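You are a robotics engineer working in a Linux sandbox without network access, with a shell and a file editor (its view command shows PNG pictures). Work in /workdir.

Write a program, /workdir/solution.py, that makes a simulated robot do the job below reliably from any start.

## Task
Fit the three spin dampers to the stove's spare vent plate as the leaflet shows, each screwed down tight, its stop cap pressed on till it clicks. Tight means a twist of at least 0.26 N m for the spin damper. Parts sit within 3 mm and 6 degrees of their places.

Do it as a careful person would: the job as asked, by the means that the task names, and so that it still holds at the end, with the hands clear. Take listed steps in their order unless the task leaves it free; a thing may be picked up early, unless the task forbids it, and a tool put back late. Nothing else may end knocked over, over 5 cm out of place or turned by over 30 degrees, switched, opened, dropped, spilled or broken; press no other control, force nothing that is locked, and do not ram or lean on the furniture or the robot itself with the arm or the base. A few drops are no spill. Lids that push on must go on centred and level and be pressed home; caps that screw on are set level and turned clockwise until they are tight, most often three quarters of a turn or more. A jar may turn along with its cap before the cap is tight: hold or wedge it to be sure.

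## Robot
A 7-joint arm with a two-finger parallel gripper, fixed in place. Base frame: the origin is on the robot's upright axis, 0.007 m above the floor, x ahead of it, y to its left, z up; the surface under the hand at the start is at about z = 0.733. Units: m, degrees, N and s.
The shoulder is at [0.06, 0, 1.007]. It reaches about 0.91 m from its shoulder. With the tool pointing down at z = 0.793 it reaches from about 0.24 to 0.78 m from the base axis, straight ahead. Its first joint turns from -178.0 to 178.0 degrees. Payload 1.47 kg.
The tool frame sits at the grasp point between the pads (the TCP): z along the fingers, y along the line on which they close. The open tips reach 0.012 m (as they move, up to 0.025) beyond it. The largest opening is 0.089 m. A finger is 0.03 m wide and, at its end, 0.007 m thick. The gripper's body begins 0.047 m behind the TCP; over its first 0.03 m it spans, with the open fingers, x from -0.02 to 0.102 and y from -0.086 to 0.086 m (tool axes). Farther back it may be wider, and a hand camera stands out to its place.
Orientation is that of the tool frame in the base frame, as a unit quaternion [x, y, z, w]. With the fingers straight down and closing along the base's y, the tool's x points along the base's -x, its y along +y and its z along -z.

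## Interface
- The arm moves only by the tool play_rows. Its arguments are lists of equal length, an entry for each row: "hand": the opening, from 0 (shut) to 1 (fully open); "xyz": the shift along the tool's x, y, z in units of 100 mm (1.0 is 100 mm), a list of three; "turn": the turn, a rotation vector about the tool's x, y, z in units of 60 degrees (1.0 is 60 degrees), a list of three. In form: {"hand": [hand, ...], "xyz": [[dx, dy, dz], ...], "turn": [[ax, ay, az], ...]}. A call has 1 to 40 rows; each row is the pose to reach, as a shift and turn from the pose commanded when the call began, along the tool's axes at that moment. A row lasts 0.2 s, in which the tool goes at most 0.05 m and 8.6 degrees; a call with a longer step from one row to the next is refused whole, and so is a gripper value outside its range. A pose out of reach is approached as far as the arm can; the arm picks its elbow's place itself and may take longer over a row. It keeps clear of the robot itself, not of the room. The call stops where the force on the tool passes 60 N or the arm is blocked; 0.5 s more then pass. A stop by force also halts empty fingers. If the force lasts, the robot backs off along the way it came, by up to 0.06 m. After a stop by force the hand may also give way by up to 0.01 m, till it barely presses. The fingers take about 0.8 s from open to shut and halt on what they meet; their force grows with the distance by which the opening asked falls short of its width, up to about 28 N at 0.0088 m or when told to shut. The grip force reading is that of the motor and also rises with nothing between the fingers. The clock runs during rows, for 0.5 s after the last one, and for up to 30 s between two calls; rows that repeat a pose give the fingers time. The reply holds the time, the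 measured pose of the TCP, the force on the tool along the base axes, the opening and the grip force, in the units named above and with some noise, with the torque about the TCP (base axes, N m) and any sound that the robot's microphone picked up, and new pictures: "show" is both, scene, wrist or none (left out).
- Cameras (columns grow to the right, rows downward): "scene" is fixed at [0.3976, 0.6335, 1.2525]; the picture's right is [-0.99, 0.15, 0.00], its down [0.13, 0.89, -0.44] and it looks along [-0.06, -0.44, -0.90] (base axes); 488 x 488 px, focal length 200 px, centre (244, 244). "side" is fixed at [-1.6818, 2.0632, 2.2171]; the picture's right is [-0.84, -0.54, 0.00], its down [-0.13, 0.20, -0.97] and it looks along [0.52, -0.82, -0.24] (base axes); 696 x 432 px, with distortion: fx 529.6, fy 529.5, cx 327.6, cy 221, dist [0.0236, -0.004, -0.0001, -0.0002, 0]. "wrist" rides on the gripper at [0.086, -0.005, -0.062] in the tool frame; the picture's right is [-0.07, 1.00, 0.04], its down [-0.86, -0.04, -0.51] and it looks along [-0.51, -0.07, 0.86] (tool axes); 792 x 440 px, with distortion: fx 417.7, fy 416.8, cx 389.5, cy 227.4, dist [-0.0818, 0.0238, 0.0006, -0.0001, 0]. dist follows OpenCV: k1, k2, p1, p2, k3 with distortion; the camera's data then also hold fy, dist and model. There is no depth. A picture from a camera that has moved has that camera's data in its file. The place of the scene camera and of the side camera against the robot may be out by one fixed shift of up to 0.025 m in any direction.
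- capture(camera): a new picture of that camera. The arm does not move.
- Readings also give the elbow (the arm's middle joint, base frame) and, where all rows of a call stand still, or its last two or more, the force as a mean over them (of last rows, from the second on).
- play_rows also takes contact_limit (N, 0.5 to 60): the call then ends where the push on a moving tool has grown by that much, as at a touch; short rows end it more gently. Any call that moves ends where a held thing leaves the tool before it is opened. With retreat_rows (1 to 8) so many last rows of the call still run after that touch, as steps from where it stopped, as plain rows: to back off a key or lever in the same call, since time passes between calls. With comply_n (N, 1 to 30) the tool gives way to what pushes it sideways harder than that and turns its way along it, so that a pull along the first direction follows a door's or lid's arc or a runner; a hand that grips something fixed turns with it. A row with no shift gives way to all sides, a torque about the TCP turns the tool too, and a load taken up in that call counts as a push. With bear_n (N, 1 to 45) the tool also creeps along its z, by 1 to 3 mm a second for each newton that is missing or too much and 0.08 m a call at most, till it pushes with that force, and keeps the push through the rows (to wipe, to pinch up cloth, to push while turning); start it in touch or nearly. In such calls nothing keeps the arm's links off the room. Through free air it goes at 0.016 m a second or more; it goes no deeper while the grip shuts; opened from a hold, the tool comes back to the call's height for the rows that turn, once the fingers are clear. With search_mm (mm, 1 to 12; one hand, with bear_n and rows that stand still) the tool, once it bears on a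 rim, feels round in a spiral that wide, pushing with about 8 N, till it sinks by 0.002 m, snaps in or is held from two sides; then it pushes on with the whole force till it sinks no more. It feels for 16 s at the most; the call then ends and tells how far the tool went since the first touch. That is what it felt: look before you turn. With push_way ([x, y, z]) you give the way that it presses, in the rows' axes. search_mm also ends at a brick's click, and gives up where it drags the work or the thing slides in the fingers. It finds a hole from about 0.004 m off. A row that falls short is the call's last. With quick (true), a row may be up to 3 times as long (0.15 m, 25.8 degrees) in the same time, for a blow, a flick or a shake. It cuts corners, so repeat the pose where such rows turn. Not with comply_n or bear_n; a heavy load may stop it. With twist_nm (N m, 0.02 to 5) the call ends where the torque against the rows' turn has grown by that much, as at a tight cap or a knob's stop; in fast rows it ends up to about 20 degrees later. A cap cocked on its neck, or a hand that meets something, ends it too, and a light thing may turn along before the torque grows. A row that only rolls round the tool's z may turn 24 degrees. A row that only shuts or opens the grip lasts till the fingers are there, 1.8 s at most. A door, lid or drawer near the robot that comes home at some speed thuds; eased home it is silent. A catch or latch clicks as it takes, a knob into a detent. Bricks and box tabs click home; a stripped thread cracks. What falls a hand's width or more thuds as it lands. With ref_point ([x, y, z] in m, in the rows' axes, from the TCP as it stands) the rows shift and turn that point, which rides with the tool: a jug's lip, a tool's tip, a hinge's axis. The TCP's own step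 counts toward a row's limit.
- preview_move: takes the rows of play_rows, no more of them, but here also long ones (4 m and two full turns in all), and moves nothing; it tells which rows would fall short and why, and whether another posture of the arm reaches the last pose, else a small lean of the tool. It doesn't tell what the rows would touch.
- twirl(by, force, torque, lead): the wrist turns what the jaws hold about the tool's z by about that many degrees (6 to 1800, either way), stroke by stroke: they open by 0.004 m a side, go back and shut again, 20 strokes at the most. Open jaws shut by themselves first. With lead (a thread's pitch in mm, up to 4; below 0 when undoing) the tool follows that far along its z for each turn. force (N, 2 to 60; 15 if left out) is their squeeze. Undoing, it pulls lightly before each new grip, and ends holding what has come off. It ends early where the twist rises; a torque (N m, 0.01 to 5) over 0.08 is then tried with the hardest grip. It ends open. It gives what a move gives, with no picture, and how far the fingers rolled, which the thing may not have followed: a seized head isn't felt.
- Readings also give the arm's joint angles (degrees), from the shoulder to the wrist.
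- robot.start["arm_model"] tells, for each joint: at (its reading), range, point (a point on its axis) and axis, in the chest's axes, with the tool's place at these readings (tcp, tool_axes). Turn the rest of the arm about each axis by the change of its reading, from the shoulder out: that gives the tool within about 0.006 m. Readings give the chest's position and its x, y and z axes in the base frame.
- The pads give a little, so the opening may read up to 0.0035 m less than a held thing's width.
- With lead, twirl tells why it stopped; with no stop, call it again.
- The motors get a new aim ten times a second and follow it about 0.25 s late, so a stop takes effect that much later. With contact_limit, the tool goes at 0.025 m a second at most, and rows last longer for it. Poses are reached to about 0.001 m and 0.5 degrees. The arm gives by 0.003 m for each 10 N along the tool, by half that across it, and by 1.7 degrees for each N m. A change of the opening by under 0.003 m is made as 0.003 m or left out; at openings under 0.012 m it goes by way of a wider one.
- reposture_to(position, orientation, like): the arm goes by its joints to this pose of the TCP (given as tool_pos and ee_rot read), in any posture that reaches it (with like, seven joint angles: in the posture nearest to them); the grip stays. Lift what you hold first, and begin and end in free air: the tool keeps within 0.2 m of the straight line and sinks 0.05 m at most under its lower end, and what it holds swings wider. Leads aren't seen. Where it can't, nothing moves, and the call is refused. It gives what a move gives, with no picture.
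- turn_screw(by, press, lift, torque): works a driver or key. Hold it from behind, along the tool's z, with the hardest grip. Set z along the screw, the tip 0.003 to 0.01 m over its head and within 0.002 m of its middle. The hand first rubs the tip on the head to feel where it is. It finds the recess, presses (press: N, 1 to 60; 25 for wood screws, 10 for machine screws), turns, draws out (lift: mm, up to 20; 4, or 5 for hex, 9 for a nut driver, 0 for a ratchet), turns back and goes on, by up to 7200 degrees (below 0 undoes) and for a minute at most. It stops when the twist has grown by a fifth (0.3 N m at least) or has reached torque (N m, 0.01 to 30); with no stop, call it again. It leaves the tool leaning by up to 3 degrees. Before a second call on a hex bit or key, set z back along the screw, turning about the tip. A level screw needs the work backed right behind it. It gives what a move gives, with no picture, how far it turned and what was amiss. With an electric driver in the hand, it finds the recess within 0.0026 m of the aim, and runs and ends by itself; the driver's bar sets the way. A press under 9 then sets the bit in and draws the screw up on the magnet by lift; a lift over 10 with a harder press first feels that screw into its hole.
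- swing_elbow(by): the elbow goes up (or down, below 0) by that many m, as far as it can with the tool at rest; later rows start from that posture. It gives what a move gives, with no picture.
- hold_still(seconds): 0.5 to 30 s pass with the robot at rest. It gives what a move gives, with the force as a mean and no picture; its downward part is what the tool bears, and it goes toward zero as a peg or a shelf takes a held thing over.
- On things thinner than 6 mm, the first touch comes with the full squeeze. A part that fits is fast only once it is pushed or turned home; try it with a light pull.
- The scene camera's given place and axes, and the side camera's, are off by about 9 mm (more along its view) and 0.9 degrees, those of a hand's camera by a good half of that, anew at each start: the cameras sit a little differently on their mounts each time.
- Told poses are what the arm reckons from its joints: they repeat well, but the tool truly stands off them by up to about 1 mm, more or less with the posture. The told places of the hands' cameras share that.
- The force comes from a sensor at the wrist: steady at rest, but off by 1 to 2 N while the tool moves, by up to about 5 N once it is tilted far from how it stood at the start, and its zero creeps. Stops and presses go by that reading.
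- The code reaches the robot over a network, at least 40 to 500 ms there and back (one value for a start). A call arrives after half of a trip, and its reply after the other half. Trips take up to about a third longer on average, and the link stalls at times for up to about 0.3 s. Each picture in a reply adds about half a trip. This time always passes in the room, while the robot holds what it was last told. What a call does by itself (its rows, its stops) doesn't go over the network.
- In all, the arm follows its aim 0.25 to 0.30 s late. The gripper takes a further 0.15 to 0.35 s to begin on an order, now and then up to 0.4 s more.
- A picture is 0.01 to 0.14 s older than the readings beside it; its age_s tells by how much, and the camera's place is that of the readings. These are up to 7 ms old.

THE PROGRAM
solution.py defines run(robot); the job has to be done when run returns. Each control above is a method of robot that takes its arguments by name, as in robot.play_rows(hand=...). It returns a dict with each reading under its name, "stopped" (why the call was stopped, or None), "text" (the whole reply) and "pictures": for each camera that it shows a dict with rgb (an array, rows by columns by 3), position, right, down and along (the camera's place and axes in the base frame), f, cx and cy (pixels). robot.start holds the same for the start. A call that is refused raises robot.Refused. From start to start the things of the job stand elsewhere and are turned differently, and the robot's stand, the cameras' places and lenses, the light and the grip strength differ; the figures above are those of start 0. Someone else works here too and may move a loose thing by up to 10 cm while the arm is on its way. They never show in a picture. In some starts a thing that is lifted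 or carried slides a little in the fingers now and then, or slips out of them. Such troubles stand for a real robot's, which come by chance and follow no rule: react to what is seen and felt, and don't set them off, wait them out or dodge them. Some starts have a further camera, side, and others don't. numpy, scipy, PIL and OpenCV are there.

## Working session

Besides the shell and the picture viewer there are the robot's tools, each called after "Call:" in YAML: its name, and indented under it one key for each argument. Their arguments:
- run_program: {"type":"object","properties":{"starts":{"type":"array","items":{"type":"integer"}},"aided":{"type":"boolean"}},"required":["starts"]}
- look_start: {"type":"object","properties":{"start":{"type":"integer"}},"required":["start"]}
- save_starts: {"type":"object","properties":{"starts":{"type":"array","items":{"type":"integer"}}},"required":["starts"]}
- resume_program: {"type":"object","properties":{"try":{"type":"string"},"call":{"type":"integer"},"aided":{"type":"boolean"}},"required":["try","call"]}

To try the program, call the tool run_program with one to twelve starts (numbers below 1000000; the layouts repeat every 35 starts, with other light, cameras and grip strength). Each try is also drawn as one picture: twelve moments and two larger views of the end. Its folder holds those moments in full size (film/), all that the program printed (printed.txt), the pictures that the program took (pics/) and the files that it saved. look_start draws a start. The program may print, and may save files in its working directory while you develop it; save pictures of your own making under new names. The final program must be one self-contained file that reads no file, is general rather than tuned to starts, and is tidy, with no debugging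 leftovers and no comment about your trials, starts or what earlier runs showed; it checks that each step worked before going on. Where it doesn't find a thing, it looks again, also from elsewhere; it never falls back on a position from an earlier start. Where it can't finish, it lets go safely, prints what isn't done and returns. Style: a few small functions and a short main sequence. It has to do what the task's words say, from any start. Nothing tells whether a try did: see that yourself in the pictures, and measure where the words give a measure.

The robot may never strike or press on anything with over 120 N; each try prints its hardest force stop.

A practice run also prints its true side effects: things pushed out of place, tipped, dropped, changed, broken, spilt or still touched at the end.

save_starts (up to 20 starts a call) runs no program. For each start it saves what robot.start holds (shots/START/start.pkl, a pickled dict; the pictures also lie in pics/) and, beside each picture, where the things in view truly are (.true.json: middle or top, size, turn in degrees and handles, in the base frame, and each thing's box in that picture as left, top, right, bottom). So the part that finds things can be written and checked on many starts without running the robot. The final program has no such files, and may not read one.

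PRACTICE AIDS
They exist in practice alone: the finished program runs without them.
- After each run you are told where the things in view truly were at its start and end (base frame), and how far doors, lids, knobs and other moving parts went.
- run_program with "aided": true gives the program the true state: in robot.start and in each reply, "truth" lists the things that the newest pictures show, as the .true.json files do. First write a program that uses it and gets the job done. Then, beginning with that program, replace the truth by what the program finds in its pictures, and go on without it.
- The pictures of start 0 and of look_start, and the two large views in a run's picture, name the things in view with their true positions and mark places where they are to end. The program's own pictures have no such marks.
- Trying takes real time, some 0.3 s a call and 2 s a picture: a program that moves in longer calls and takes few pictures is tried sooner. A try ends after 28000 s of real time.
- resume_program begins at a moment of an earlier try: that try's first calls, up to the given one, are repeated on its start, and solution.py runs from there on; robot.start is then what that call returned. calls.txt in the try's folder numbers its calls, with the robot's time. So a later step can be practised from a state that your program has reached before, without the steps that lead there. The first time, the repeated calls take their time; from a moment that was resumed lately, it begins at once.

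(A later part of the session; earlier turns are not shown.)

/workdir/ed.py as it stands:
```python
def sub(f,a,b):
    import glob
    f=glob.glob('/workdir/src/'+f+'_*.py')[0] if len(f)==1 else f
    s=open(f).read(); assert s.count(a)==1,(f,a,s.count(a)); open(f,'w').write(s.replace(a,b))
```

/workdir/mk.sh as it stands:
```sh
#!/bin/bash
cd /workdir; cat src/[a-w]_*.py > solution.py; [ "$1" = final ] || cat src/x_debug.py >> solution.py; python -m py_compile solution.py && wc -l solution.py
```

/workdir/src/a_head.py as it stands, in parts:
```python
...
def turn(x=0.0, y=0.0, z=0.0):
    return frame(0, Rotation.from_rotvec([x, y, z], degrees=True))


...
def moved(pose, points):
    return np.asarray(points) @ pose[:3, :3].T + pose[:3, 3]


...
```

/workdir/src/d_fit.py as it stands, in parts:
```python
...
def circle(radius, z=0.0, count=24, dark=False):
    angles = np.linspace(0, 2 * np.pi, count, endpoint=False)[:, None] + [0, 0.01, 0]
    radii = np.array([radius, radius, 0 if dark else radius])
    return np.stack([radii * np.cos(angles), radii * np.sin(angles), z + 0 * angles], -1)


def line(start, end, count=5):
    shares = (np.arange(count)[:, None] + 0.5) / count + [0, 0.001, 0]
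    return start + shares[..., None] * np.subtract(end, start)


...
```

```bash
cd /workdir && cat src/f_plan.py src/g_act.py
```

```text
# ---------------------------------------------------------------- choosing grips

@dataclass
class Grip:
    kind: Kind
    held: np.ndarray         # the part's pose in the tool frame
    width: float
    ready: bool              # whether the part can go onto a stud as it is held
    pitch: float             # of the tool as it sets the part down; above 0 the camera is on top
    tool: np.ndarray = None  # the tool's pose as it takes the part
    opening: float = None    # before it shuts

    @property
    def retreat(self):
        """How far the fingers draw back to be clear of the part; from inside its rim that is farther."""
        return 85 if self.kind.hollow and tilt(self.held) < 90 else 30


@lru_cache
def hand_points(opening):
    """Points on the hand's surface in the tool frame, closest together on the finger tips."""
    points = []
    for block in hand_blocks(opening):
        spacing = 3 if block[2][1] > 0 else 9
        box = np.array(list(product(*(np.linspace(*ends, int(np.ptp(ends) / spacing) + 2) for ends in block))))
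        points.append(box[(box[..., None] == np.array(block)).any((1, 2))])
    return np.vstack(points)


def bottoms(kind, held, width, tool):
    """The heights of the lowest points of a held part and of the hand, each with a margin."""
    part, hand = moved(tool @ held, kind.rims), moved(tool, hand_points(round(width)))
    return part[:, 2].min() - 0.7, hand[:, 2].min() - 1.5


def awkwardness(lean):
    return abs(lean) / 6 + 1.3 * max(abs(lean) - 55, 0)


def resting_pitch(kind, held, width):
    """A cost, and the pitch of the tool that leaves a held part upright, or else on its side or head."""
    options = [(np.inf, 0)]
    for pitch in range(-50, 76, 5):
        tool = turn(x=180) @ turn(y=pitch)
        askew = tilt(tool @ held)
        askew = min(askew, 180 - askew) if kind is COLLAR else askew
        stands = askew < kind.rights_itself
        if stands or kind.small and abs(askew - 90) < 21 or askew > 172:
            fall = max(np.subtract(*bottoms(kind, held, width, tool)), 0)
            outcome = 45 * (askew / kind.rights_itself) ** 2 if stands else 60 + abs(askew - 90)
            if fall < 5:
                options.append((outcome + 4 * fall + awkwardness(pitch), pitch))
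    return min(options)


def pinches(kind, ready):
    """Where the pads may meet a part: a cost, the tool's axes there in the part's frame, and the width."""
    plain = shift(z=kind.hold) @ turn(x=180)
    if ready:
        return [(0, plain, kind.width)]
    options = [(0, plain @ turn(y=lean), kind.width) for lean in range(5, 360, 5)]
    if kind is SCREEN:
        options += [(8, shift(z=1) @ turn(y=lean), 2 * kind.radius) for lean in range(0, 360, 5)]
    if kind.hollow:
        walls = shift(0, kind.radius - 2, 2), shift(0, 2 - kind.radius, 2)
        options += [(20, wall @ turn(y=lean), 4) for wall, lean in product(walls, range(-70, 71, 5))]
    if kind.small:
        for skew, lean in product(range(0, 180, 15), range(0, 360, 45)):
            axes = shift(z=kind.height / 2) @ turn(x=skew) @ turn(y=lean)
            across = moved(inv(axes), kind.rims)[:, 1]
            width = np.ptp(across)
            options.append((30 if skew % 90 else 15, axes @ shift(y=across.min() + width / 2), width))
    return options


@lru_cache
def grips(kind, scale, ready):
    """The ways to have a part between the pads, each with a cost, the plainest first."""
    options = []
    asides, depths = (0, 7, -7, 11, -11, 13, -13), (4, 2.5)
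    for (extra, axes, width), aside, depth in product(pinches(kind, ready), asides, depths):
        held = shift(aside, 0, tip_depth(width * scale) - depth) @ scaled(scale) @ inv(axes)
        if distances(hand_points(round(width * scale + 4)), Part(kind, held).solids(kind.hollow)).min() > 0.8:
            cost, pitch = resting_pitch(kind, held, width * scale)
            cost = cost + extra + abs(aside) ** 3 / 120 + 3 * (4 - depth)
            options.append((cost, Grip(kind, held, width * scale, ready, pitch)))
    return sorted(options, key=lambda option: option[0])


def crowding(bench, tool, openings, solids):
    """How tight it is round the hand: 0 with room on all sides, infinite if it does not fit or reach."""
    points = moved(tool, np.vstack([hand_points(round(opening)) for opening in openings]))
    if distances(points, bench.floors()).min() < 1.2:
        return np.inf
    near = distances(points[::40], solids).min(1) < 60
    gaps = distances(points, [solid for solid, counts in zip(solids, near) if counts] + bench.floors()).min(1)
    joints = bench.arm.posture(tool) if gaps.min() > 0.8 else None
    if joints is None or distances(bench.arm.forward(joints)[2][5:6], bench.floors() + solids).min() < 65:
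        return np.inf
    return np.maximum(5 - gaps, 0).sum()


def accessible(bench, tool, opening, solids):
    """Whether the hand can come down to this pose from free air."""
    overhead = bench.arm.above(tool)
    return all(crowding(bench, pose, (opening,), solids) < np.inf for pose in np.linspace(tool, overhead, 4))


def choose_grip(bench, part, ready):
    """The best grip that has room, to take the part to a stud (ready) or to lay it better; or None."""
    solids, least, best = bench.obstacles(without=part), np.inf, None
    winged = part.kind is DAMPER and tilt(part.pose) < 90
    pose = part.pose if winged else part.pose @ turn(z=heading(-part.pose[2, :2]))
    yaws, steepest = range(0, 360, 90 if winged else 15), 45 if ready and not winged else 70
    for (basic, grip), yaw, room in product(grips(part.kind, bench.scale, ready), yaws, (14, 7)):
        if basic >= least - 3:
            break
        tool = pose @ turn(z=yaw) @ inv(grip.held)
        cost = basic + awkwardness(slant(tool)) + abs(roll_of(tool)) / 60 + (14 - room) / 2
        if slant(tool) > steepest or cost > least - 3:
            continue
        grip = replace(grip, tool=tool, opening=grip.width + room)
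        cost += crowding(bench, tool, (grip.opening, grip.width), solids) + 8 * failures_like(bench, tool)
        if (cost < least - 0.5 and accessible(bench, tool @ shift(z=-APPROACH), grip.opening, solids)
                and (ready or choose_rest(bench, grip, without=part) is not None)):
            least, best = cost, grip
    return best


def failures_like(bench, tool):
    """How many grips with about this pose of the tool have just failed."""
    return sum(norm(origin(tool - old)) < 9 and abs(tool[:3, 1] @ old[:3, 1]) > 0.85 for old in bench.tried)


def choose_rest(bench, grip, without=None):
    """A tool pose that sets the held part down on a free spot of the board; or None."""
    radius, solids = grip.kind.radius * bench.scale, bench.obstacles(without)
    spots = plane_grid(bench.board, *bench.board_half - radius - 10, 15).reshape(-1, 3)
    apart = distances(spots, solids).min(0)
    room = np.minimum(apart, (bench.board_half - abs(moved(inv(bench.board), spots)[:, :2])).min(1))
    costs = (abs(norm((spots - SHOULDER)[:, :2], axis=1) - 560) / 10 + norm(spots - origin(grip.tool), axis=1) / 30
             - np.minimum(room - radius, 45) - np.minimum(apart, 120) / 3)
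    for index, roll in product(np.argsort(costs)[:60:2], sorted(range(-150, 151, 30), key=abs)):
        tool = pointing(spots[index], roll) @ turn(y=grip.pitch)
        down = spots[index] - Part(grip.kind, tool @ grip.held).middle
        down[2] = spots[index, 2] - min(bottoms(grip.kind, grip.held, grip.width, tool))
        tool, opening = shift(*down) @ tool, grip.width + 14
        if (room[index] > radius + 5 and crowding(bench, tool, (opening,), solids) < 6
                and all(accessible(bench, tool @ shift(z=-way), opening, solids) for way in (0, grip.retreat))):
            return tool
    return None


# ---------------------------------------------------------------- taking and setting down

def remeasure(bench, part):
    """Replaces a listed part by what a close look shows; if that shows none, it counts as mistaken."""
    bench.loose.remove(part)
    bench.mistaken.append(part)
    found = bench.measure(part.kind, part.middle, 14 + part.kind.radius / 3)
    bench.mistaken.remove(part)
    return found


def still_there(part, view, tool):
    """Whether a picture shows the part where it was measured."""
    def place(numbers):
        return shift(*tool[:3, :2] @ numbers) @ part.pose

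    slide = refine(part.kind.outline, place, [2, 2], [view], (6, 3, 2))
    return norm(slide) < 2.5 and agreement(part.kind.outline, place(slide), [view]) > 0.4


def pick(bench, part, grip):
    """Takes a last look at a part, grips it and lifts it."""
    arm, kind = bench.arm, part.kind
    arm.go(opening=grip.opening)
    if not still_there(part, arm.look(grip.tool @ shift(z=-APPROACH)), grip.tool):
        raise Setback(f"the {kind.name} has been moved")
    bench.tried.append(grip.tool)
    arm.move(grip.tool @ shift(z=-18), step=5, contact_limit=6)
    arm.move(grip.tool, step=2, contact_limit=6)
    arm.go(opening=0)
    if not (arm.holds(grip.width) if grip.ready else arm.width > min(6, grip.width / 4)):
        arm.go(opening=grip.opening)
        raise Setback(f"the fingers did not get the {kind.name}")
    bench.grip, bench.tried = grip, []
    bench.loose.remove(part)
    arm.move(arm.over(arm.pose, arm.pose[2, 3] + 35), step=6)


def let_go(bench, retreat=30):
    """Opens the fingers a little and draws them back."""
    arm, bench.grip = bench.arm, None
    arm.go(opening=arm.width + 9)
    arm.move(arm.pose @ shift(z=-retreat), step=6)


def set_down(bench, rest=None):
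    """Puts the part in the hand down with the tool at a given pose, or else on a free spot of the board."""
    arm, grip = bench.arm, bench.grip
    rest = choose_rest(bench, grip) if rest is None else rest
    if rest is None:
        raise Setback(f"there is no room to put the {grip.kind.name} down")
    arm.travel(shift(z=12) @ rest)
    arm.go(rest, step=1.5, contact_limit=4)
    bench.loose.append(Part(grip.kind, arm.pose @ grip.held))
    let_go(bench, grip.retreat)


def put_back(bench):
    set_down(bench, bench.grip.tool)


def put_below(bench):
    arm = bench.arm
    arm.go(shift(z=bench.board[2, 3] - BOARD_THICKNESS - arm.pose[2, 3]) @ arm.pose, step=5, contact_limit=4)
    let_go(bench)


def choose_part(bench, kind):
    """A part of this kind and a grip for it, or else one of another kind that is in the way."""
    stock = [part for part in bench.loose if part.kind is kind]
    stock.sort(key=lambda part: (not bench.on_plate(part.middle), tilt(part.pose) // 30))
    gaps = {other: min(norm(other.middle - part.middle) for part in stock) - other.kind.radius - kind.radius
            for other in bench.loose if stock and other.kind is not kind}
    for part in stock + [other for other in sorted(gaps, key=gaps.get) if gaps[other] < 40]:
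        part = remeasure(bench, part)
        on_top = next((other for other in bench.loose if other.lies_on(part) and not part.lies_on(other)), None)
        part = remeasure(bench, on_top) if on_top else part
        grip = choose_grip(bench, part, ready=True) or choose_grip(bench, part, ready=False)
        if grip:
            return part, grip
    raise Setback(f"there is no room to grip a {kind.name}" if stock else f"no loose {kind.name} is to be seen")


def fetch(bench, kind):
    """Ends with a part held upright from above; one that cannot be taken so is first laid better."""
    if bench.missing(kind):
        bench.find_strays(kind)
    for _ in range(6):
        part, grip = choose_part(bench, kind)
        pick(bench, part, grip)
        if grip.ready and part.kind is kind:
            return
        set_down(bench)
    raise Setback(f"the {kind.name} will not stand upright")


# ---------------------------------------------------------------- fitting

def over_stud(bench, stud, held):
    """The tool's pose when the held part's foot is on the stud's top, with the camera to the side."""
    top = moved(bench.plate, STUDS[stud] + [0, 0, STUD_HEIGHT])
    tool = pointing(top, 75 if moved(inv(bench.board), top)[0] < 0 else -75)
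    return tool @ shift(*-origin(held))


def thread_on(bench, stud):
    """Slides the part in the hand down a stud as far as it goes freely, and lets go of it."""
    arm, kind = bench.arm, bench.grip.kind
    entry = over_stud(bench, stud, bench.grip.held)
    view = arm.look(shift(z=15) @ entry)
    view.hide(moved(arm.measured @ bench.grip.held, circle(kind.radius + 4, kind.height / 3)[:, 0]))
    if bench.follow_plate([view]) > 5:
        raise Setback("the plate has been moved")
    arm.clicks = 0
    way = (STUD_HEIGHT - FREE_SEAT.get(kind, kind.seat)) * bench.scale
    for feel in ({"comply_n": 1}, {"search_mm": 4}, {"search_mm": 6}, None):
        for depth, step in ((min(22, way - 4), 1.5), (way - 6, 4), (way - 0.5, 1.5)):
            left = arm.pose[2, 3] - entry[2, 3] + depth
            if left > 1 and not arm.go(shift(z=-left) @ arm.pose, step=step, contact_limit=4):
                break
        gone = entry[2, 3] - arm.measured[2, 3]
        if gone > way - min(7, way / 2):
            return let_go(bench)
        if feel and gone > -6:
            arm.go(rest=5, bear_n=7, **feel)
    raise Setback(f"the {kind.name} does not go onto the stud")


def seen_on(bench, kind, stud):
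    """The part of this kind that sits on the stud, at its place or on its way there; else None."""
    seat = bench.seat(kind, stud)
    views = bench.close_views(moved(seat, [0, 0, kind.height / 2]))
    bench.follow_plate(views)
    lifts = np.arange(0, FREE_SEAT.get(kind, kind.seat) - kind.seat + 1, 2)
    guesses = [bench.seat(kind, stud) @ shift(z=lift) @ turn(z=spin) for lift in lifts for spin in kind.spins]
    part = max((settle(kind, guess, views) for guess in guesses), key=lambda part: part.agreement)
    off = moved(inv(bench.seat(kind, stud)), part.middle) - [0, 0, kind.height / 2]
    least = max(0.38, settle(SCREEN, bench.seat(SCREEN, stud), views).agreement) if kind is DAMPER else 0.53
    sits = part.agreement > least and norm(off[:2]) < 3 and -3 < off[2] < lifts[-1] + 4 and tilt(part.pose) < 8
    return part if sits else None


def twist(arm, readings=3):
    """The torque about the vertical, as a mean of readings at rest."""
    return np.mean([arm.call(arm.robot.hold_still, seconds=0.5)["ft_torque"][2] for _ in range(readings)])


def tighten(arm, slack):
    """Turns on in small steps till the twist jumps at the thread's end; gives that twist, or None."""
    felt = []
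    while len(felt) < 15 or len(felt) < 90 and np.mean(felt[-10:]) > 0.07:
        arm.go(arm.pose @ turn(z=0.8))
        felt.append(arm.reply["ft_torque"][2] - slack)
        at_end = felt[-1] > np.median(felt[-8:]) + 0.08 or min(felt[-15:]) > TIGHT
        if at_end and felt[-1] > TIGHT and (held := twist(arm) - slack) > TIGHT:
            return held
    return None


def screw_down(bench, damper, stud):
    """Turns the damper clockwise by its wings, stroke by stroke, till it is tight on the collar."""
    arm, width = bench.arm, DAMPER.width * bench.scale
    sink = LEAD * bench.scale / 360
    height, home = damper.pose[2, 3], bench.seat(DAMPER, stud)[2, 3]
    axis = origin(bench.seat(DAMPER, stud))[:2]
    over_foot = 22 * bench.scale + tip_depth(width)

    def hand(roll, foot):
        return pointing(np.r_[axis, foot + over_foot], roll)

    roll = (heading(hand(0, 0)[:3, 0]) - heading(damper.pose[:3, 0]) + 160) % 90 - 160
    arm.go(opening=width + 14)
    arm.travel(hand(roll, height + 25))
    arm.move(hand(roll, height), step=3, contact_limit=6)
    snug = False
    for _ in range(24):
        slack = twist(arm, 6) if snug else 0
        arm.go(opening=0)
        if not arm.holds(width):
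            raise Setback("the fingers did not get the damper's wings")
        if snug and (held := tighten(arm, slack)):
            bench.twists[stud] = held
            return let_go(bench)
        snug = False
        while not snug and roll_of(arm.pose) < 150:
            target = min(roll_of(arm.pose) + 110, 160)
            snug = not arm.go(hand(target, height - (target - roll) * sink - 1),
                              swing=3 if height - home < 2 else 5, twist_nm=0.1)
        reached = roll_of(arm.measured)
        height = max(height - (reached - roll) * sink, home)
        roll = (reached + 160) % 90 - 160
        arm.go(opening=width + 14)
        for back in ((reached + roll) / 2, roll):
            arm.move(hand(back, height), swing=8)
    raise Setback("the damper does not come tight")


def press_cap(bench, stud):
    """Presses the cap with the shut finger tips, harder and harder, till it clicks."""
    arm = bench.arm
    top = moved(bench.seat(CAP, stud), [0, 0, CAP.height])
    arm.go(opening=0)
    arm.travel(pointing(top) @ shift(z=-tip_depth(0) - 12))
    if arm.go(shift(z=-17) @ arm.pose, step=1, contact_limit=3):
        raise Setback("the fingers did not meet the stop cap")
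    for force in (8, 14, 20, 26, 32, 38, 45, 38):
        if not arm.clicks:
            arm.go(rest=10, bear_n=force, comply_n=2)
    if not arm.clicks:
        arm.go(shift(z=-10) @ arm.pose, step=1, comply_n=2, contact_limit=12)
    arm.go(rest=12, bear_n=2, comply_n=2)
    arm.move(shift(z=35) @ arm.pose, step=5)
    arm.go(opening=WIDEST)
    if not arm.clicks:
        raise Setback("the stop cap did not click")


def fit(bench, kind, stud, attempt):
    """Brings a part of this kind onto the stud, fastens it if it needs that, and sees that it sits."""
    if attempt or kind is not SCREEN and bench.fitted[-1][0] is not kind:
        bench.survey(aside=(0, 0, 0, 1, 0, -1)[attempt % 6])
    part = seen_on(bench, kind, stud) if attempt else None
    if part is None:
        fetch(bench, kind)
        thread_on(bench, stud)
        part = seen_on(bench, kind, stud)
    if part and kind in FREE_SEAT:
        if kind is DAMPER:
            screw_down(bench, part, stud)
        else:
            press_cap(bench, stud)
        part = seen_on(bench, kind, stud)
    if part is None or part.pose[2, 3] > bench.seat(kind, stud)[2, 3] + 3:
        raise Setback(f"the {kind.name} does not sit right on its stud")
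    bench.fitted.append((kind, stud))


# ---------------------------------------------------------------- the job

def recover(bench):
    """After a setback: puts down what the hand holds and leaves it open in free air."""
    arm = bench.arm
    for put_down in (set_down, put_back, put_below):
        with suppress(Setback):
            if bench.grip and arm.call(arm.robot.hold_still, seconds=1)["width"] > 0.003:
                put_down(bench)
    bench.grip = None
    with suppress(Setback):
        arm.go(opening=max(arm.width + 9, 28) if arm.opening == 0 else None)
        arm.go(arm.above(arm.pose), step=15)
        arm.go(opening=WIDEST)


def persist(bench, step, what):
    """Tries a step till it works; otherwise says what is not done. Tells whether it worked."""
    for attempt in range(ATTEMPTS):
        try:
            step(attempt)
            return True
        except Setback as setback:
            reason = setback
            recover(bench)
    print(f"Not done: {what}, because {reason}.")
    return False


def run(robot):
    bench = Bench(Arm(robot))
    if not persist(bench, lambda attempt: bench.set_up(), "the whole job"):
        return
    studs = range(len(STUDS))
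    for kind in KINDS:
        what = f"one stud's {kind.name} and all that goes over it"
        studs = [stud for stud in studs if persist(bench, partial(fit, bench, kind, stud), what)]
    with suppress(Setback):
        bench.arm.rise(bench.arm.free_height + 80)
    for stud in studs:
        print(f"Done: damper {stud + 1} is tight at {bench.twists[stud]:.2f} N m and its cap has clicked on.")
```

```bash
cd /workdir && cat t_dome.py; cat src/x_debug.py; cat lg.py; df -h /workdir | tail -1; du -sh runs
```

```text
exec(open('lab.py').read())
if not os.path.exists('dome.pkl'):
    C=[]
    for run in sorted(glob.glob('runs/02[45]_*')+glob.glob('runs/023_start[46]')+glob.glob('runs/022_start5[13]')):
        b,D=bench_of(run[5:]); L=D['log']; seen=[]; i=0
        while i<len(L)-2:
            if not all('close_views' in L[j]['tag'] and ('measure' in L[j]['tag'] or 'seen_on' in L[j]['tag']) for j in (i,i+1,i+2)): i+=1; continue
            aim=moved(L[i+1]['tool'],[0,0,125]); b.plate=L[i]['plate']
            for t in truths(L[i:i+3]):
                c=np.multiply(t['centre'],1000); key=(t['tilt']//3,on_stud(b,t) is None)
                if t['name']=='spin damper' and norm(c-aim)<40 and t['tilt']<100 and key not in seen and (t['tilt']>20 or t['tilt']<1):
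                    seen.append(key); V=[view(l) for l in L[i:i+3]]; p=locate(DAMPER,b.scale,c,V,4,lambda p:True,8,(t['tilt'],))
                    C.append((t['tilt'],key[1],D['mount'],L[i:i+3],p.pose,c))
            i+=3
    pickle.dump(C,open('dome.pkl','wb'))
C=pickle.load(open('dome.pkl','rb')); old=damper_outline
def variant(k):
    def o(eye):
        m=old(eye)
        if eye[2]>33 and eye[2]<k*norm(eye[:2]):
            rim=circle(42,0,48); m=np.vstack([m[m[:,0,2]>7],rim[rim[:,0]@eye>42**2]])
        return m
    return o
for k in (0,1,1.7,99):
    kind=replace(DAMPER,outline=variant(k)); D0=DAMPER; DAMPER=kind; R={}
    for tl,loose,View.mount,ls,pose,c in C:
        p=settle(kind,pose,[view(l) for l in ls]); R.setdefault('stud' if not loose else 'flat' if tl<5 else '<40' if tl<40 else '<50' if tl<50 else '>50',[]).append((p.agreement,norm(p.middle-c),(p.middle-c)[2],tilt(p.pose)-tl))
    DAMPER=D0
    print(k,*['%s n%d q%.2f-%.2f e%.1f z%.1f t%.1f |'%(n,len(v),min(x[0] for x in v),max(x[0] for x in v),*np.mean(v,0)[1:]) for n,v in sorted(R.items())])


# ================================================================ DEBUG TAIL
import pickle, traceback, sys
np.set_printoptions(suppress=True, precision=1, linewidth=250)
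_LOG = open('log.txt', 'w'); _PICS = []; _S = dict(depth=0, t=0, n=0, truth=[], setbacks=[])
def _log(*a): print('%4d %4d' % (_S['n'], _S['t']) + ' ' * _S['depth'], *a, file=_LOG, flush=True)
def _d(x):
    if isinstance(x, Part):
        t = [t for t in _S['truth'] if t['name'] == x.kind.name and norm(np.multiply(t['centre'], 1000) - x.middle) < 15]
        return '%s@%s t%.0f q%.2f' % (x.kind.name.split()[1], x.middle, tilt(x.pose), x.agreement) + (' err%s tt%d' % (x.middle - np.multiply(t[0]['centre'], 1000), t[0]['tilt']) if t else '')
    if isinstance(x, Grip): return 'grip lean%.0f slant%.0f roll%.0f mid%s w%.0f open%.0f pitch%d' % (slant(x.held), slant(x.tool), roll_of(x.tool), Part(x.kind, x.held).middle, x.width, x.opening, x.pitch)
    if isinstance(x, Kind): return x.name
    if isinstance(x, np.ndarray) and x.ndim == 1: return str(x)
    if isinstance(x, (float, np.floating)): return '%.3f' % x
    if isinstance(x, (int, bool, str, type(None))): return str(x)
    return ''
def _wrap(owner, name, enter=True, callers=None):
    space = owner if isinstance(owner, dict) else None
    f = space[name] if space else getattr(owner, name)
    def g(*a, **k):
        if callers and sys._getframe(1).f_code.co_name not in callers: return f(*a, **k)
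        if enter: _log('>' + name, *[_d(x) for x in a])
        _S['depth'] += 1
        try: r = f(*a, **k)
        except Setback as e:
            if not hasattr(e, 'seen'): e.seen = 1; _log('!!SETBACK', name, e); _S['setbacks'].append(str(e)[:34])
            raise
        finally: _S['depth'] -= 1
        if r is not None or name in ('seen_on', 'follow_plate'): _log('<' + name, _d(r) or (r if isinstance(r, np.ndarray) and r.ndim == 1 else ''))
        if name == 'find_parts':
            _S['bench'] = a[0]
            _log('  plate', origin(a[0].plate), 's %.3f' % a[0].scale, 'mount', origin(View.mount), [(t['centre'], t['yaw']) for t in _S['truth'] if t['name'] == 'vent plate'])
            for p in a[0].loose: _log('  .', _d(p))
        return r
    if space: space[name] = g
    else: setattr(owner, name, g)
for _n in 'fit pick put_back put_below set_down thread_on seen_on screw_down tighten press_cap recover'.split():
    if _n in globals(): _wrap(globals(), _n)
for _n in 'choose_grip twist in_hand'.split():
    if _n in globals(): _wrap(globals(), _n, False)
_wrap(globals(), 'agreement', False, ('still_there', 'measure_plate'))
_wrap(globals(), 'refine', False, ('still_there',))
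_wrap(globals(), 'locate', False, ('measure',))
for _n in ('survey', 'find_parts', 'follow_plate', 'measure', 'find_strays'): _wrap(Bench, _n, _n not in ('find_parts', 'follow_plate'))
_wrap(globals(), 'settle', False, ('seen_on',))
_wrap(globals(), 'yellowness', False, ('set_up',))
def max(*a, **k):
    import builtins
    r = builtins.max(*a, **k)
    if isinstance(r, Part) and sys._getframe(1).f_code.co_name == 'seen_on': _log('best', _d(r))
    return r
class _Robot:
    def __init__(s, r): s.r = r; s.start = r.start; s.Refused = r.Refused; s.last = r.start
    def __getattr__(s, name):
        def g(**k):
            r = getattr(s.r, name)(**k); _S['n'] += 1; _S['t'] = r.get('time_s', _S['t'])
            if name == 'capture':
                _S['truth'] = r.get('truth', []); pic = {a: b for a, b in r['pictures']['wrist'].items() if a != 'rgb'}
                pic['rgb'] = cv2.imencode('.jpg', r['pictures']['wrist']['rgb'], [cv2.IMWRITE_JPEG_QUALITY, 97, cv2.IMWRITE_JPEG_SAMPLING_FACTOR, cv2.IMWRITE_JPEG_SAMPLING_FACTOR_444])[1]
                b = _S.get('bench'); gr = getattr(b, 'grip', None)
                _PICS.append(dict(n=_S['n'], tag=[f.name for f in traceback.extract_stack()[-12:] if f.name not in ('g', 'look', '<listcomp>')][-3:], pic=pic, width=s.last['width'] * 1000, truth=_S['truth'],
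                    tool=frame(1000 * np.array(s.last['tool_pos']), Rotation.from_quat(s.last['ee_rot'])), plate=b and b.plate, held=gr and (gr.kind.name, gr.held)))
                return r
            s.last = r; opt = {a: b for a, b in k.items() if a not in ('hand', 'xyz', 'turn', 'position', 'orientation', 'like', 'seconds')}
            extra = [l[:200] for l in r['text'].split('\n') if not l.startswith(('time', 'tool_pos', 'ee_rot', 'wrist_f', 'ft_t', 'width', 'gripper_f', 'joint', 'elbow', 'chest', 'truth', 'mean f', 'picture'))]
            if name != 'hold_still':
                _log('~', name[:4], opt or '', 1000 * np.array(r['tool_pos']), 'j' + ','.join('%.0f' % j for j in r['joint angles'][2:]) if abs(r['ee_rot'][2]) + abs(r['ee_rot'][3]) > 0.2 else 'j7 %.0f' % r['joint angles'][6], 'F', np.array(r['wrist_force']), 'Tz', r['ft_torque'][2], 'w %.1f' % (r['width'] * 1000), *extra)
            return r
        return g
_run = run
def run(robot):
    try: _run(_Robot(robot))
    except Exception: _log(traceback.format_exc()); print('CRASH', traceback.format_exc()[-250:])
    b = _S.get('bench'); print('fitted', b and len(b.fitted), _S['setbacks'][:6])
    pickle.dump(dict(log=_PICS, mount=View.mount, start={k: v for k, v in robot.start.items() if k != 'pictures'},
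                     bench=b and {k: v for k, v in vars(b).items() if k in ('plate', 'scale', 'board', 'board_half', 'table_edge', 'grey')}), open('data.pkl', 'wb'))
import sys,re,glob
# usage: lg.py RUN [START [from to]]
run=sys.argv[1]
if len(sys.argv)>3:
    a,b=int(sys.argv[3]),int(sys.argv[4])
    for l in open(f'runs/{run}_start{sys.argv[2]}/log.txt'):
        w=l.split()
        if w and w[0].isdigit() and a<=int(w[0])<=b and not (len(sys.argv)>5 and '~' in l and not re.search('stopped|heard|bear|short',l)):
            print(w[0],re.sub(r'\s+',' ',' '.join(w[2:])).replace('~ play','~').replace("'contact_limit'",'cl').replace('the force on the tool changed by as much as was asked','FORCE').replace('[ ','[').replace(' ]',']')[:170].split('; the commanded')[0])
else:
    for p in sorted(glob.glob(f'runs/{run}_start'+(sys.argv[2] if len(sys.argv)>2 else '*')),key=lambda p:int(p.split('start')[1])):
        o=[]
        for l in open(p+'/log.txt'):
            w=l.split()
            if 'SETBACK' in l: o.append(w[0]+' !'+' '.join(w[4:])[:44].replace('the ',''))
            elif '<choose_grip' in l and 'lean0' not in l: o.append(w[0]+' '+w[4])
            elif 'search_mm' in l: o.append(w[0]+' search')
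            elif 'heard' in l and 'snap' not in l and 'w 8' not in l: o.append(w[0]+' '+l.split('heard:')[1].strip()[:20])
            elif 'DROP' in l: o.append('\n  '+w[0]+' DROP '+w[4]+' %.1f'%float(w[5]))
            elif '>find_strays' in l: o.append('strays')
            elif "'comply_n': 1}" in l: o.append(w[0]+' bear')
            elif 'Traceback' in l: o.append('CRASH')
        seen={}; u=[]
        for x in o:
            k=x.split(' ',1)[-1] if '!' in x or x=='strays' else None; seen[k]=seen.get(k,0)+1
            if k is None or seen[k]<=2: u.append(x.replace(' is not where it seemed to be',' not there'))
        print(p.split('_')[1],'; '.join(u),{k[:25]:n for k,n in seen.items() if k and n>2} or '')
/dev/vda        252G  8.2G   73G  11% /
6.7G	runs
```

```bash
cd /workdir && cp -r src src_025 && cat t_surv2.py && (time python t_surv2.py > /tmp/surv_before.txt 2>&1); tail -30 /tmp/surv_before.txt | cut -c1-220
```

```text
exec(open('lab.py').read())
import sys
if os.environ.get('BAR'): exec(open('src/c_view.py').read().split('def dark_spots')[1].join(['def dark_spots','']).replace('3.8',os.environ['BAR']))
for run in sorted(sum((glob.glob('runs/'+r+'*') for r in sys.argv[2:]),[])):
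    run=run[5:]; b,D=bench_of(run); L=D['log']; seen=[]
    for g in wide_groups(L):
        T=truths([L[i] for i in g]); key=sorted(tuple(np.round(t['centre'],2)) for t in T)
        if key in seen or len(seen)>=int(sys.argv[1]): continue
        seen.append(key); b.plate=next(l['plate'] for l in L[g[-1]+1:]+L[::-1] if l['plate'] is not None)
        b.fitted=[(KIND[t['name']],on_stud(b,t)) for t in T if on_stud(b,t) is not None]; T=[t for t in T if on_stud(b,t) is None]
        for k in (SCREEN,COLLAR):
            if any(f[0] is DAMPER for f in b.fitted): b.fitted=[f for f in b.fitted if f[0] is not k]+[(k,i) for i in range(3)]
        b.find_parts([view(L[i]) for i in g]); C=lambda t:np.multiply(t['centre'],1000)
        miss=[(t['name'].split()[1],t['tilt'],round(e)) for t in T for e in [min([norm((C(t)-f.middle)[:2]) for f in b.loose if f.kind.name==t['name']]+[999])] if e>4]
        false=[(f.kind.name.split()[1],np.round(moved(inv(b.board),f.middle)).tolist(),round(f.agreement,2)) for f in b.loose if min([norm((C(t)-f.middle)[:2]) for t in T if f.kind.name==t['name']]+[999])>8]
        print(run,L[g[0]]['n'],len(T),'miss',miss,'false',false,'low',{k.name.split()[1]:round(min([f.agreement for f in b.loose if f.kind is k]+[9]),2) for k in KIND.values() if any(f.kind is k for f in b.loose)} if len(seen)==1 else '',flush=True)
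real	0m0.423s
user	0m0.523s
sys	0m0.051s
```

```bash
cd /workdir && cat lab.py | head -20; python - <<'E'
from ed import sub
sub('d','''    if eye[2] > 33:
        wing = np.vstack([line([11, side, 33], [23, side, 33]) for side in (-2.6, 2.6)])
        wings = [moved(turn(z=way), wing) for way in range(0, 360, 90)]
        return np.vstack([dome, circle(9.5, 33), circle(4.15, 33, dark=True), *wings])
    if eye[2] < -0.4 * norm(eye[:2]):
        return np.vstack([rim, circle(39, 0, 48), circle(9.5, 14.3), circle(4.15, 14.3, dark=True)])
    return np.vstack([dome[dome[:, 0, 2] > 7], rim[(eye[2] < 0) | (rim[:, 0] @ eye > 0)]])
''','''    crown = dome[dome[:, 0, 2] > 7]
    if eye[2] < -0.4 * norm(eye[:2]):
        return np.vstack([rim, circle(39, 0, 48), circle(9.5, 14.3), circle(4.15, 14.3, dark=True)])
    if eye[2] < 33:
        return np.vstack([crown, rim[(eye[2] < 0) | (rim[:, 0] @ eye > 0)]])
    if eye[2] < 1.7 * norm(eye[:2]):
        dome = np.vstack([crown, rim[rim[:, 0] @ eye > 42 ** 2]])
    wing = np.vstack([line([11, side, 33], [23, side, 33]) for side in (-2.6, 2.6)])
    wings = [moved(turn(z=way), wing) for way in range(0, 360, 90)]
    return np.vstack([dome, circle(9.5, 33), circle(4.15, 33, dark=True), *wings])
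''')
E
./mk.sh; (time python t_surv2.py 1 022 023) 2>&1 | cut -c1-220
```

```text
import pickle,time,glob,os
exec(''.join(open(f).read() for f in sorted(glob.glob('src/[a-w]_*.py'))))
np.set_printoptions(suppress=True,precision=1,linewidth=200)
SETS=sorted(glob.glob('runs/01[34]_start*'),key=lambda p:int(p.split('start')[1]))
KIND={k.name:k for k in (SCREEN,COLLAR,DAMPER,CAP)}
def load(p): return pickle.load(open(p+'/data.pkl','rb'))
def view(l): return View({**l['pic'],'rgb':cv2.imdecode(l['pic']['rgb'],1)},l['tool'],l['width'])
def save(im,n='a.png'): cv2.imwrite('pics/'+n,np.ascontiguousarray(np.clip(im,0,255).astype(np.uint8)[...,::-1]))
def tile(ims,n):
    ims=list(ims)
    while len(ims)%n: ims.append(ims[0]*0)
    return np.vstack([np.hstack(ims[i:i+n]) for i in range(0,len(ims),n)])
def crop(v,point,mm,marks=None,size=200,text=''):
    c=v.project(point); k=size/(mm*v.lens['f']/norm(origin(v.pose)-point))
    im=cv2.warpAffine((255*(v.image/255)**.7).astype(np.uint8),np.c_[np.eye(2)*k,size/2-c*k],(size,size),flags=cv2.INTER_CUBIC)
    if marks is not None:
        for u in (v.project(marks[:,0])-c)*k+size/2: cv2.circle(im,tuple(map(int,np.round(u*4))),4,(255,0,0),-1,cv2.LINE_AA,2)
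    cv2.putText(im,text,(2,12),0,.4,(255,255,0),1); return im
def S(s): return np.diag([s,s,s,1])
def thing(T,n): return [t for t in T if t['name']==n]
1529 solution.py
022_start35 26 12 miss [] false [] low {'screen': np.float64(0.83), 'collar': np.float64(0.81), 'damper': np.float64(0.73), 'cap': np.float64(0.78)}
022_start38 26 12 miss [] false [] low {'screen': np.float64(0.81), 'collar': np.float64(0.73), 'damper': np.float64(0.74), 'cap': np.float64(0.82)}
022_start42 25 12 miss [] false [] low {'screen': np.float64(0.86), 'collar': np.float64(0.84), 'damper': np.float64(0.72), 'cap': np.float64(0.74)}
022_start51 25 12 miss [] false [] low {'screen': np.float64(0.85), 'collar': np.float64(0.82), 'damper': np.float64(0.7), 'cap': np.float64(0.82)}
022_start52 25 12 miss [] false [] low {'screen': np.float64(0.75), 'collar': np.float64(0.9), 'damper': np.float64(0.73), 'cap': np.float64(0.82)}
022_start53 25 12 miss [] false [] low {'screen': np.float64(0.72), 'collar': np.float64(0.87), 'damper': np.float64(0.69), 'cap': np.float64(0.6)}
022_start55 26 12 miss [] false [] low {'screen': np.float64(0.75), 'collar': np.float64(0.88), 'damper': np.float64(0.67), 'cap': np.float64(0.77)}
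022_start57 25 12 miss [] false [] low {'screen': np.float64(0.87), 'collar': np.float64(0.68), 'damper': np.float64(0.71), 'cap': np.float64(0.82)}
023_start10 26 12 miss [] false [] low {'screen': np.float64(0.78), 'collar': np.float64(0.83), 'damper': np.float64(0.65), 'cap': np.float64(0.79)}
023_start11 25 12 miss [] false [] low {'screen': np.float64(0.89), 'collar': np.float64(0.85), 'damper': np.float64(0.7), 'cap': np.float64(0.73)}
023_start13 25 12 miss [] false [] low {'screen': np.float64(0.88), 'collar': np.float64(0.61), 'damper': np.float64(0.68), 'cap': np.float64(0.81)}
023_start14 26 12 miss [] false [] low {'screen': np.float64(0.73), 'collar': np.float64(0.81), 'damper': np.float64(0.65), 'cap': np.float64(0.77)}
023_start19 26 12 miss [] false [] low {'screen': np.float64(0.68), 'collar': np.float64(0.73), 'damper': np.float64(0.64), 'cap': np.float64(0.72)}
023_start21 25 12 miss [] false [] low {'screen': np.float64(0.79), 'collar': np.float64(0.83), 'damper': np.float64(0.72), 'cap': np.float64(0.78)}
023_start4 25 12 miss [] false [] low {'screen': np.float64(0.81), 'collar': np.float64(0.81), 'damper': np.float64(0.69), 'cap': np.float64(0.82)}
023_start6 25 12 miss [] false [] low {'screen': np.float64(0.83), 'collar': np.float64(0.78), 'damper': np.float64(0.7), 'cap': np.float64(0.8)}

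real	4m27.141s
user	4m27.656s
sys	0m1.175s
```

```bash
cd /workdir && ./mk.sh
```

```text
1529 solution.py
```

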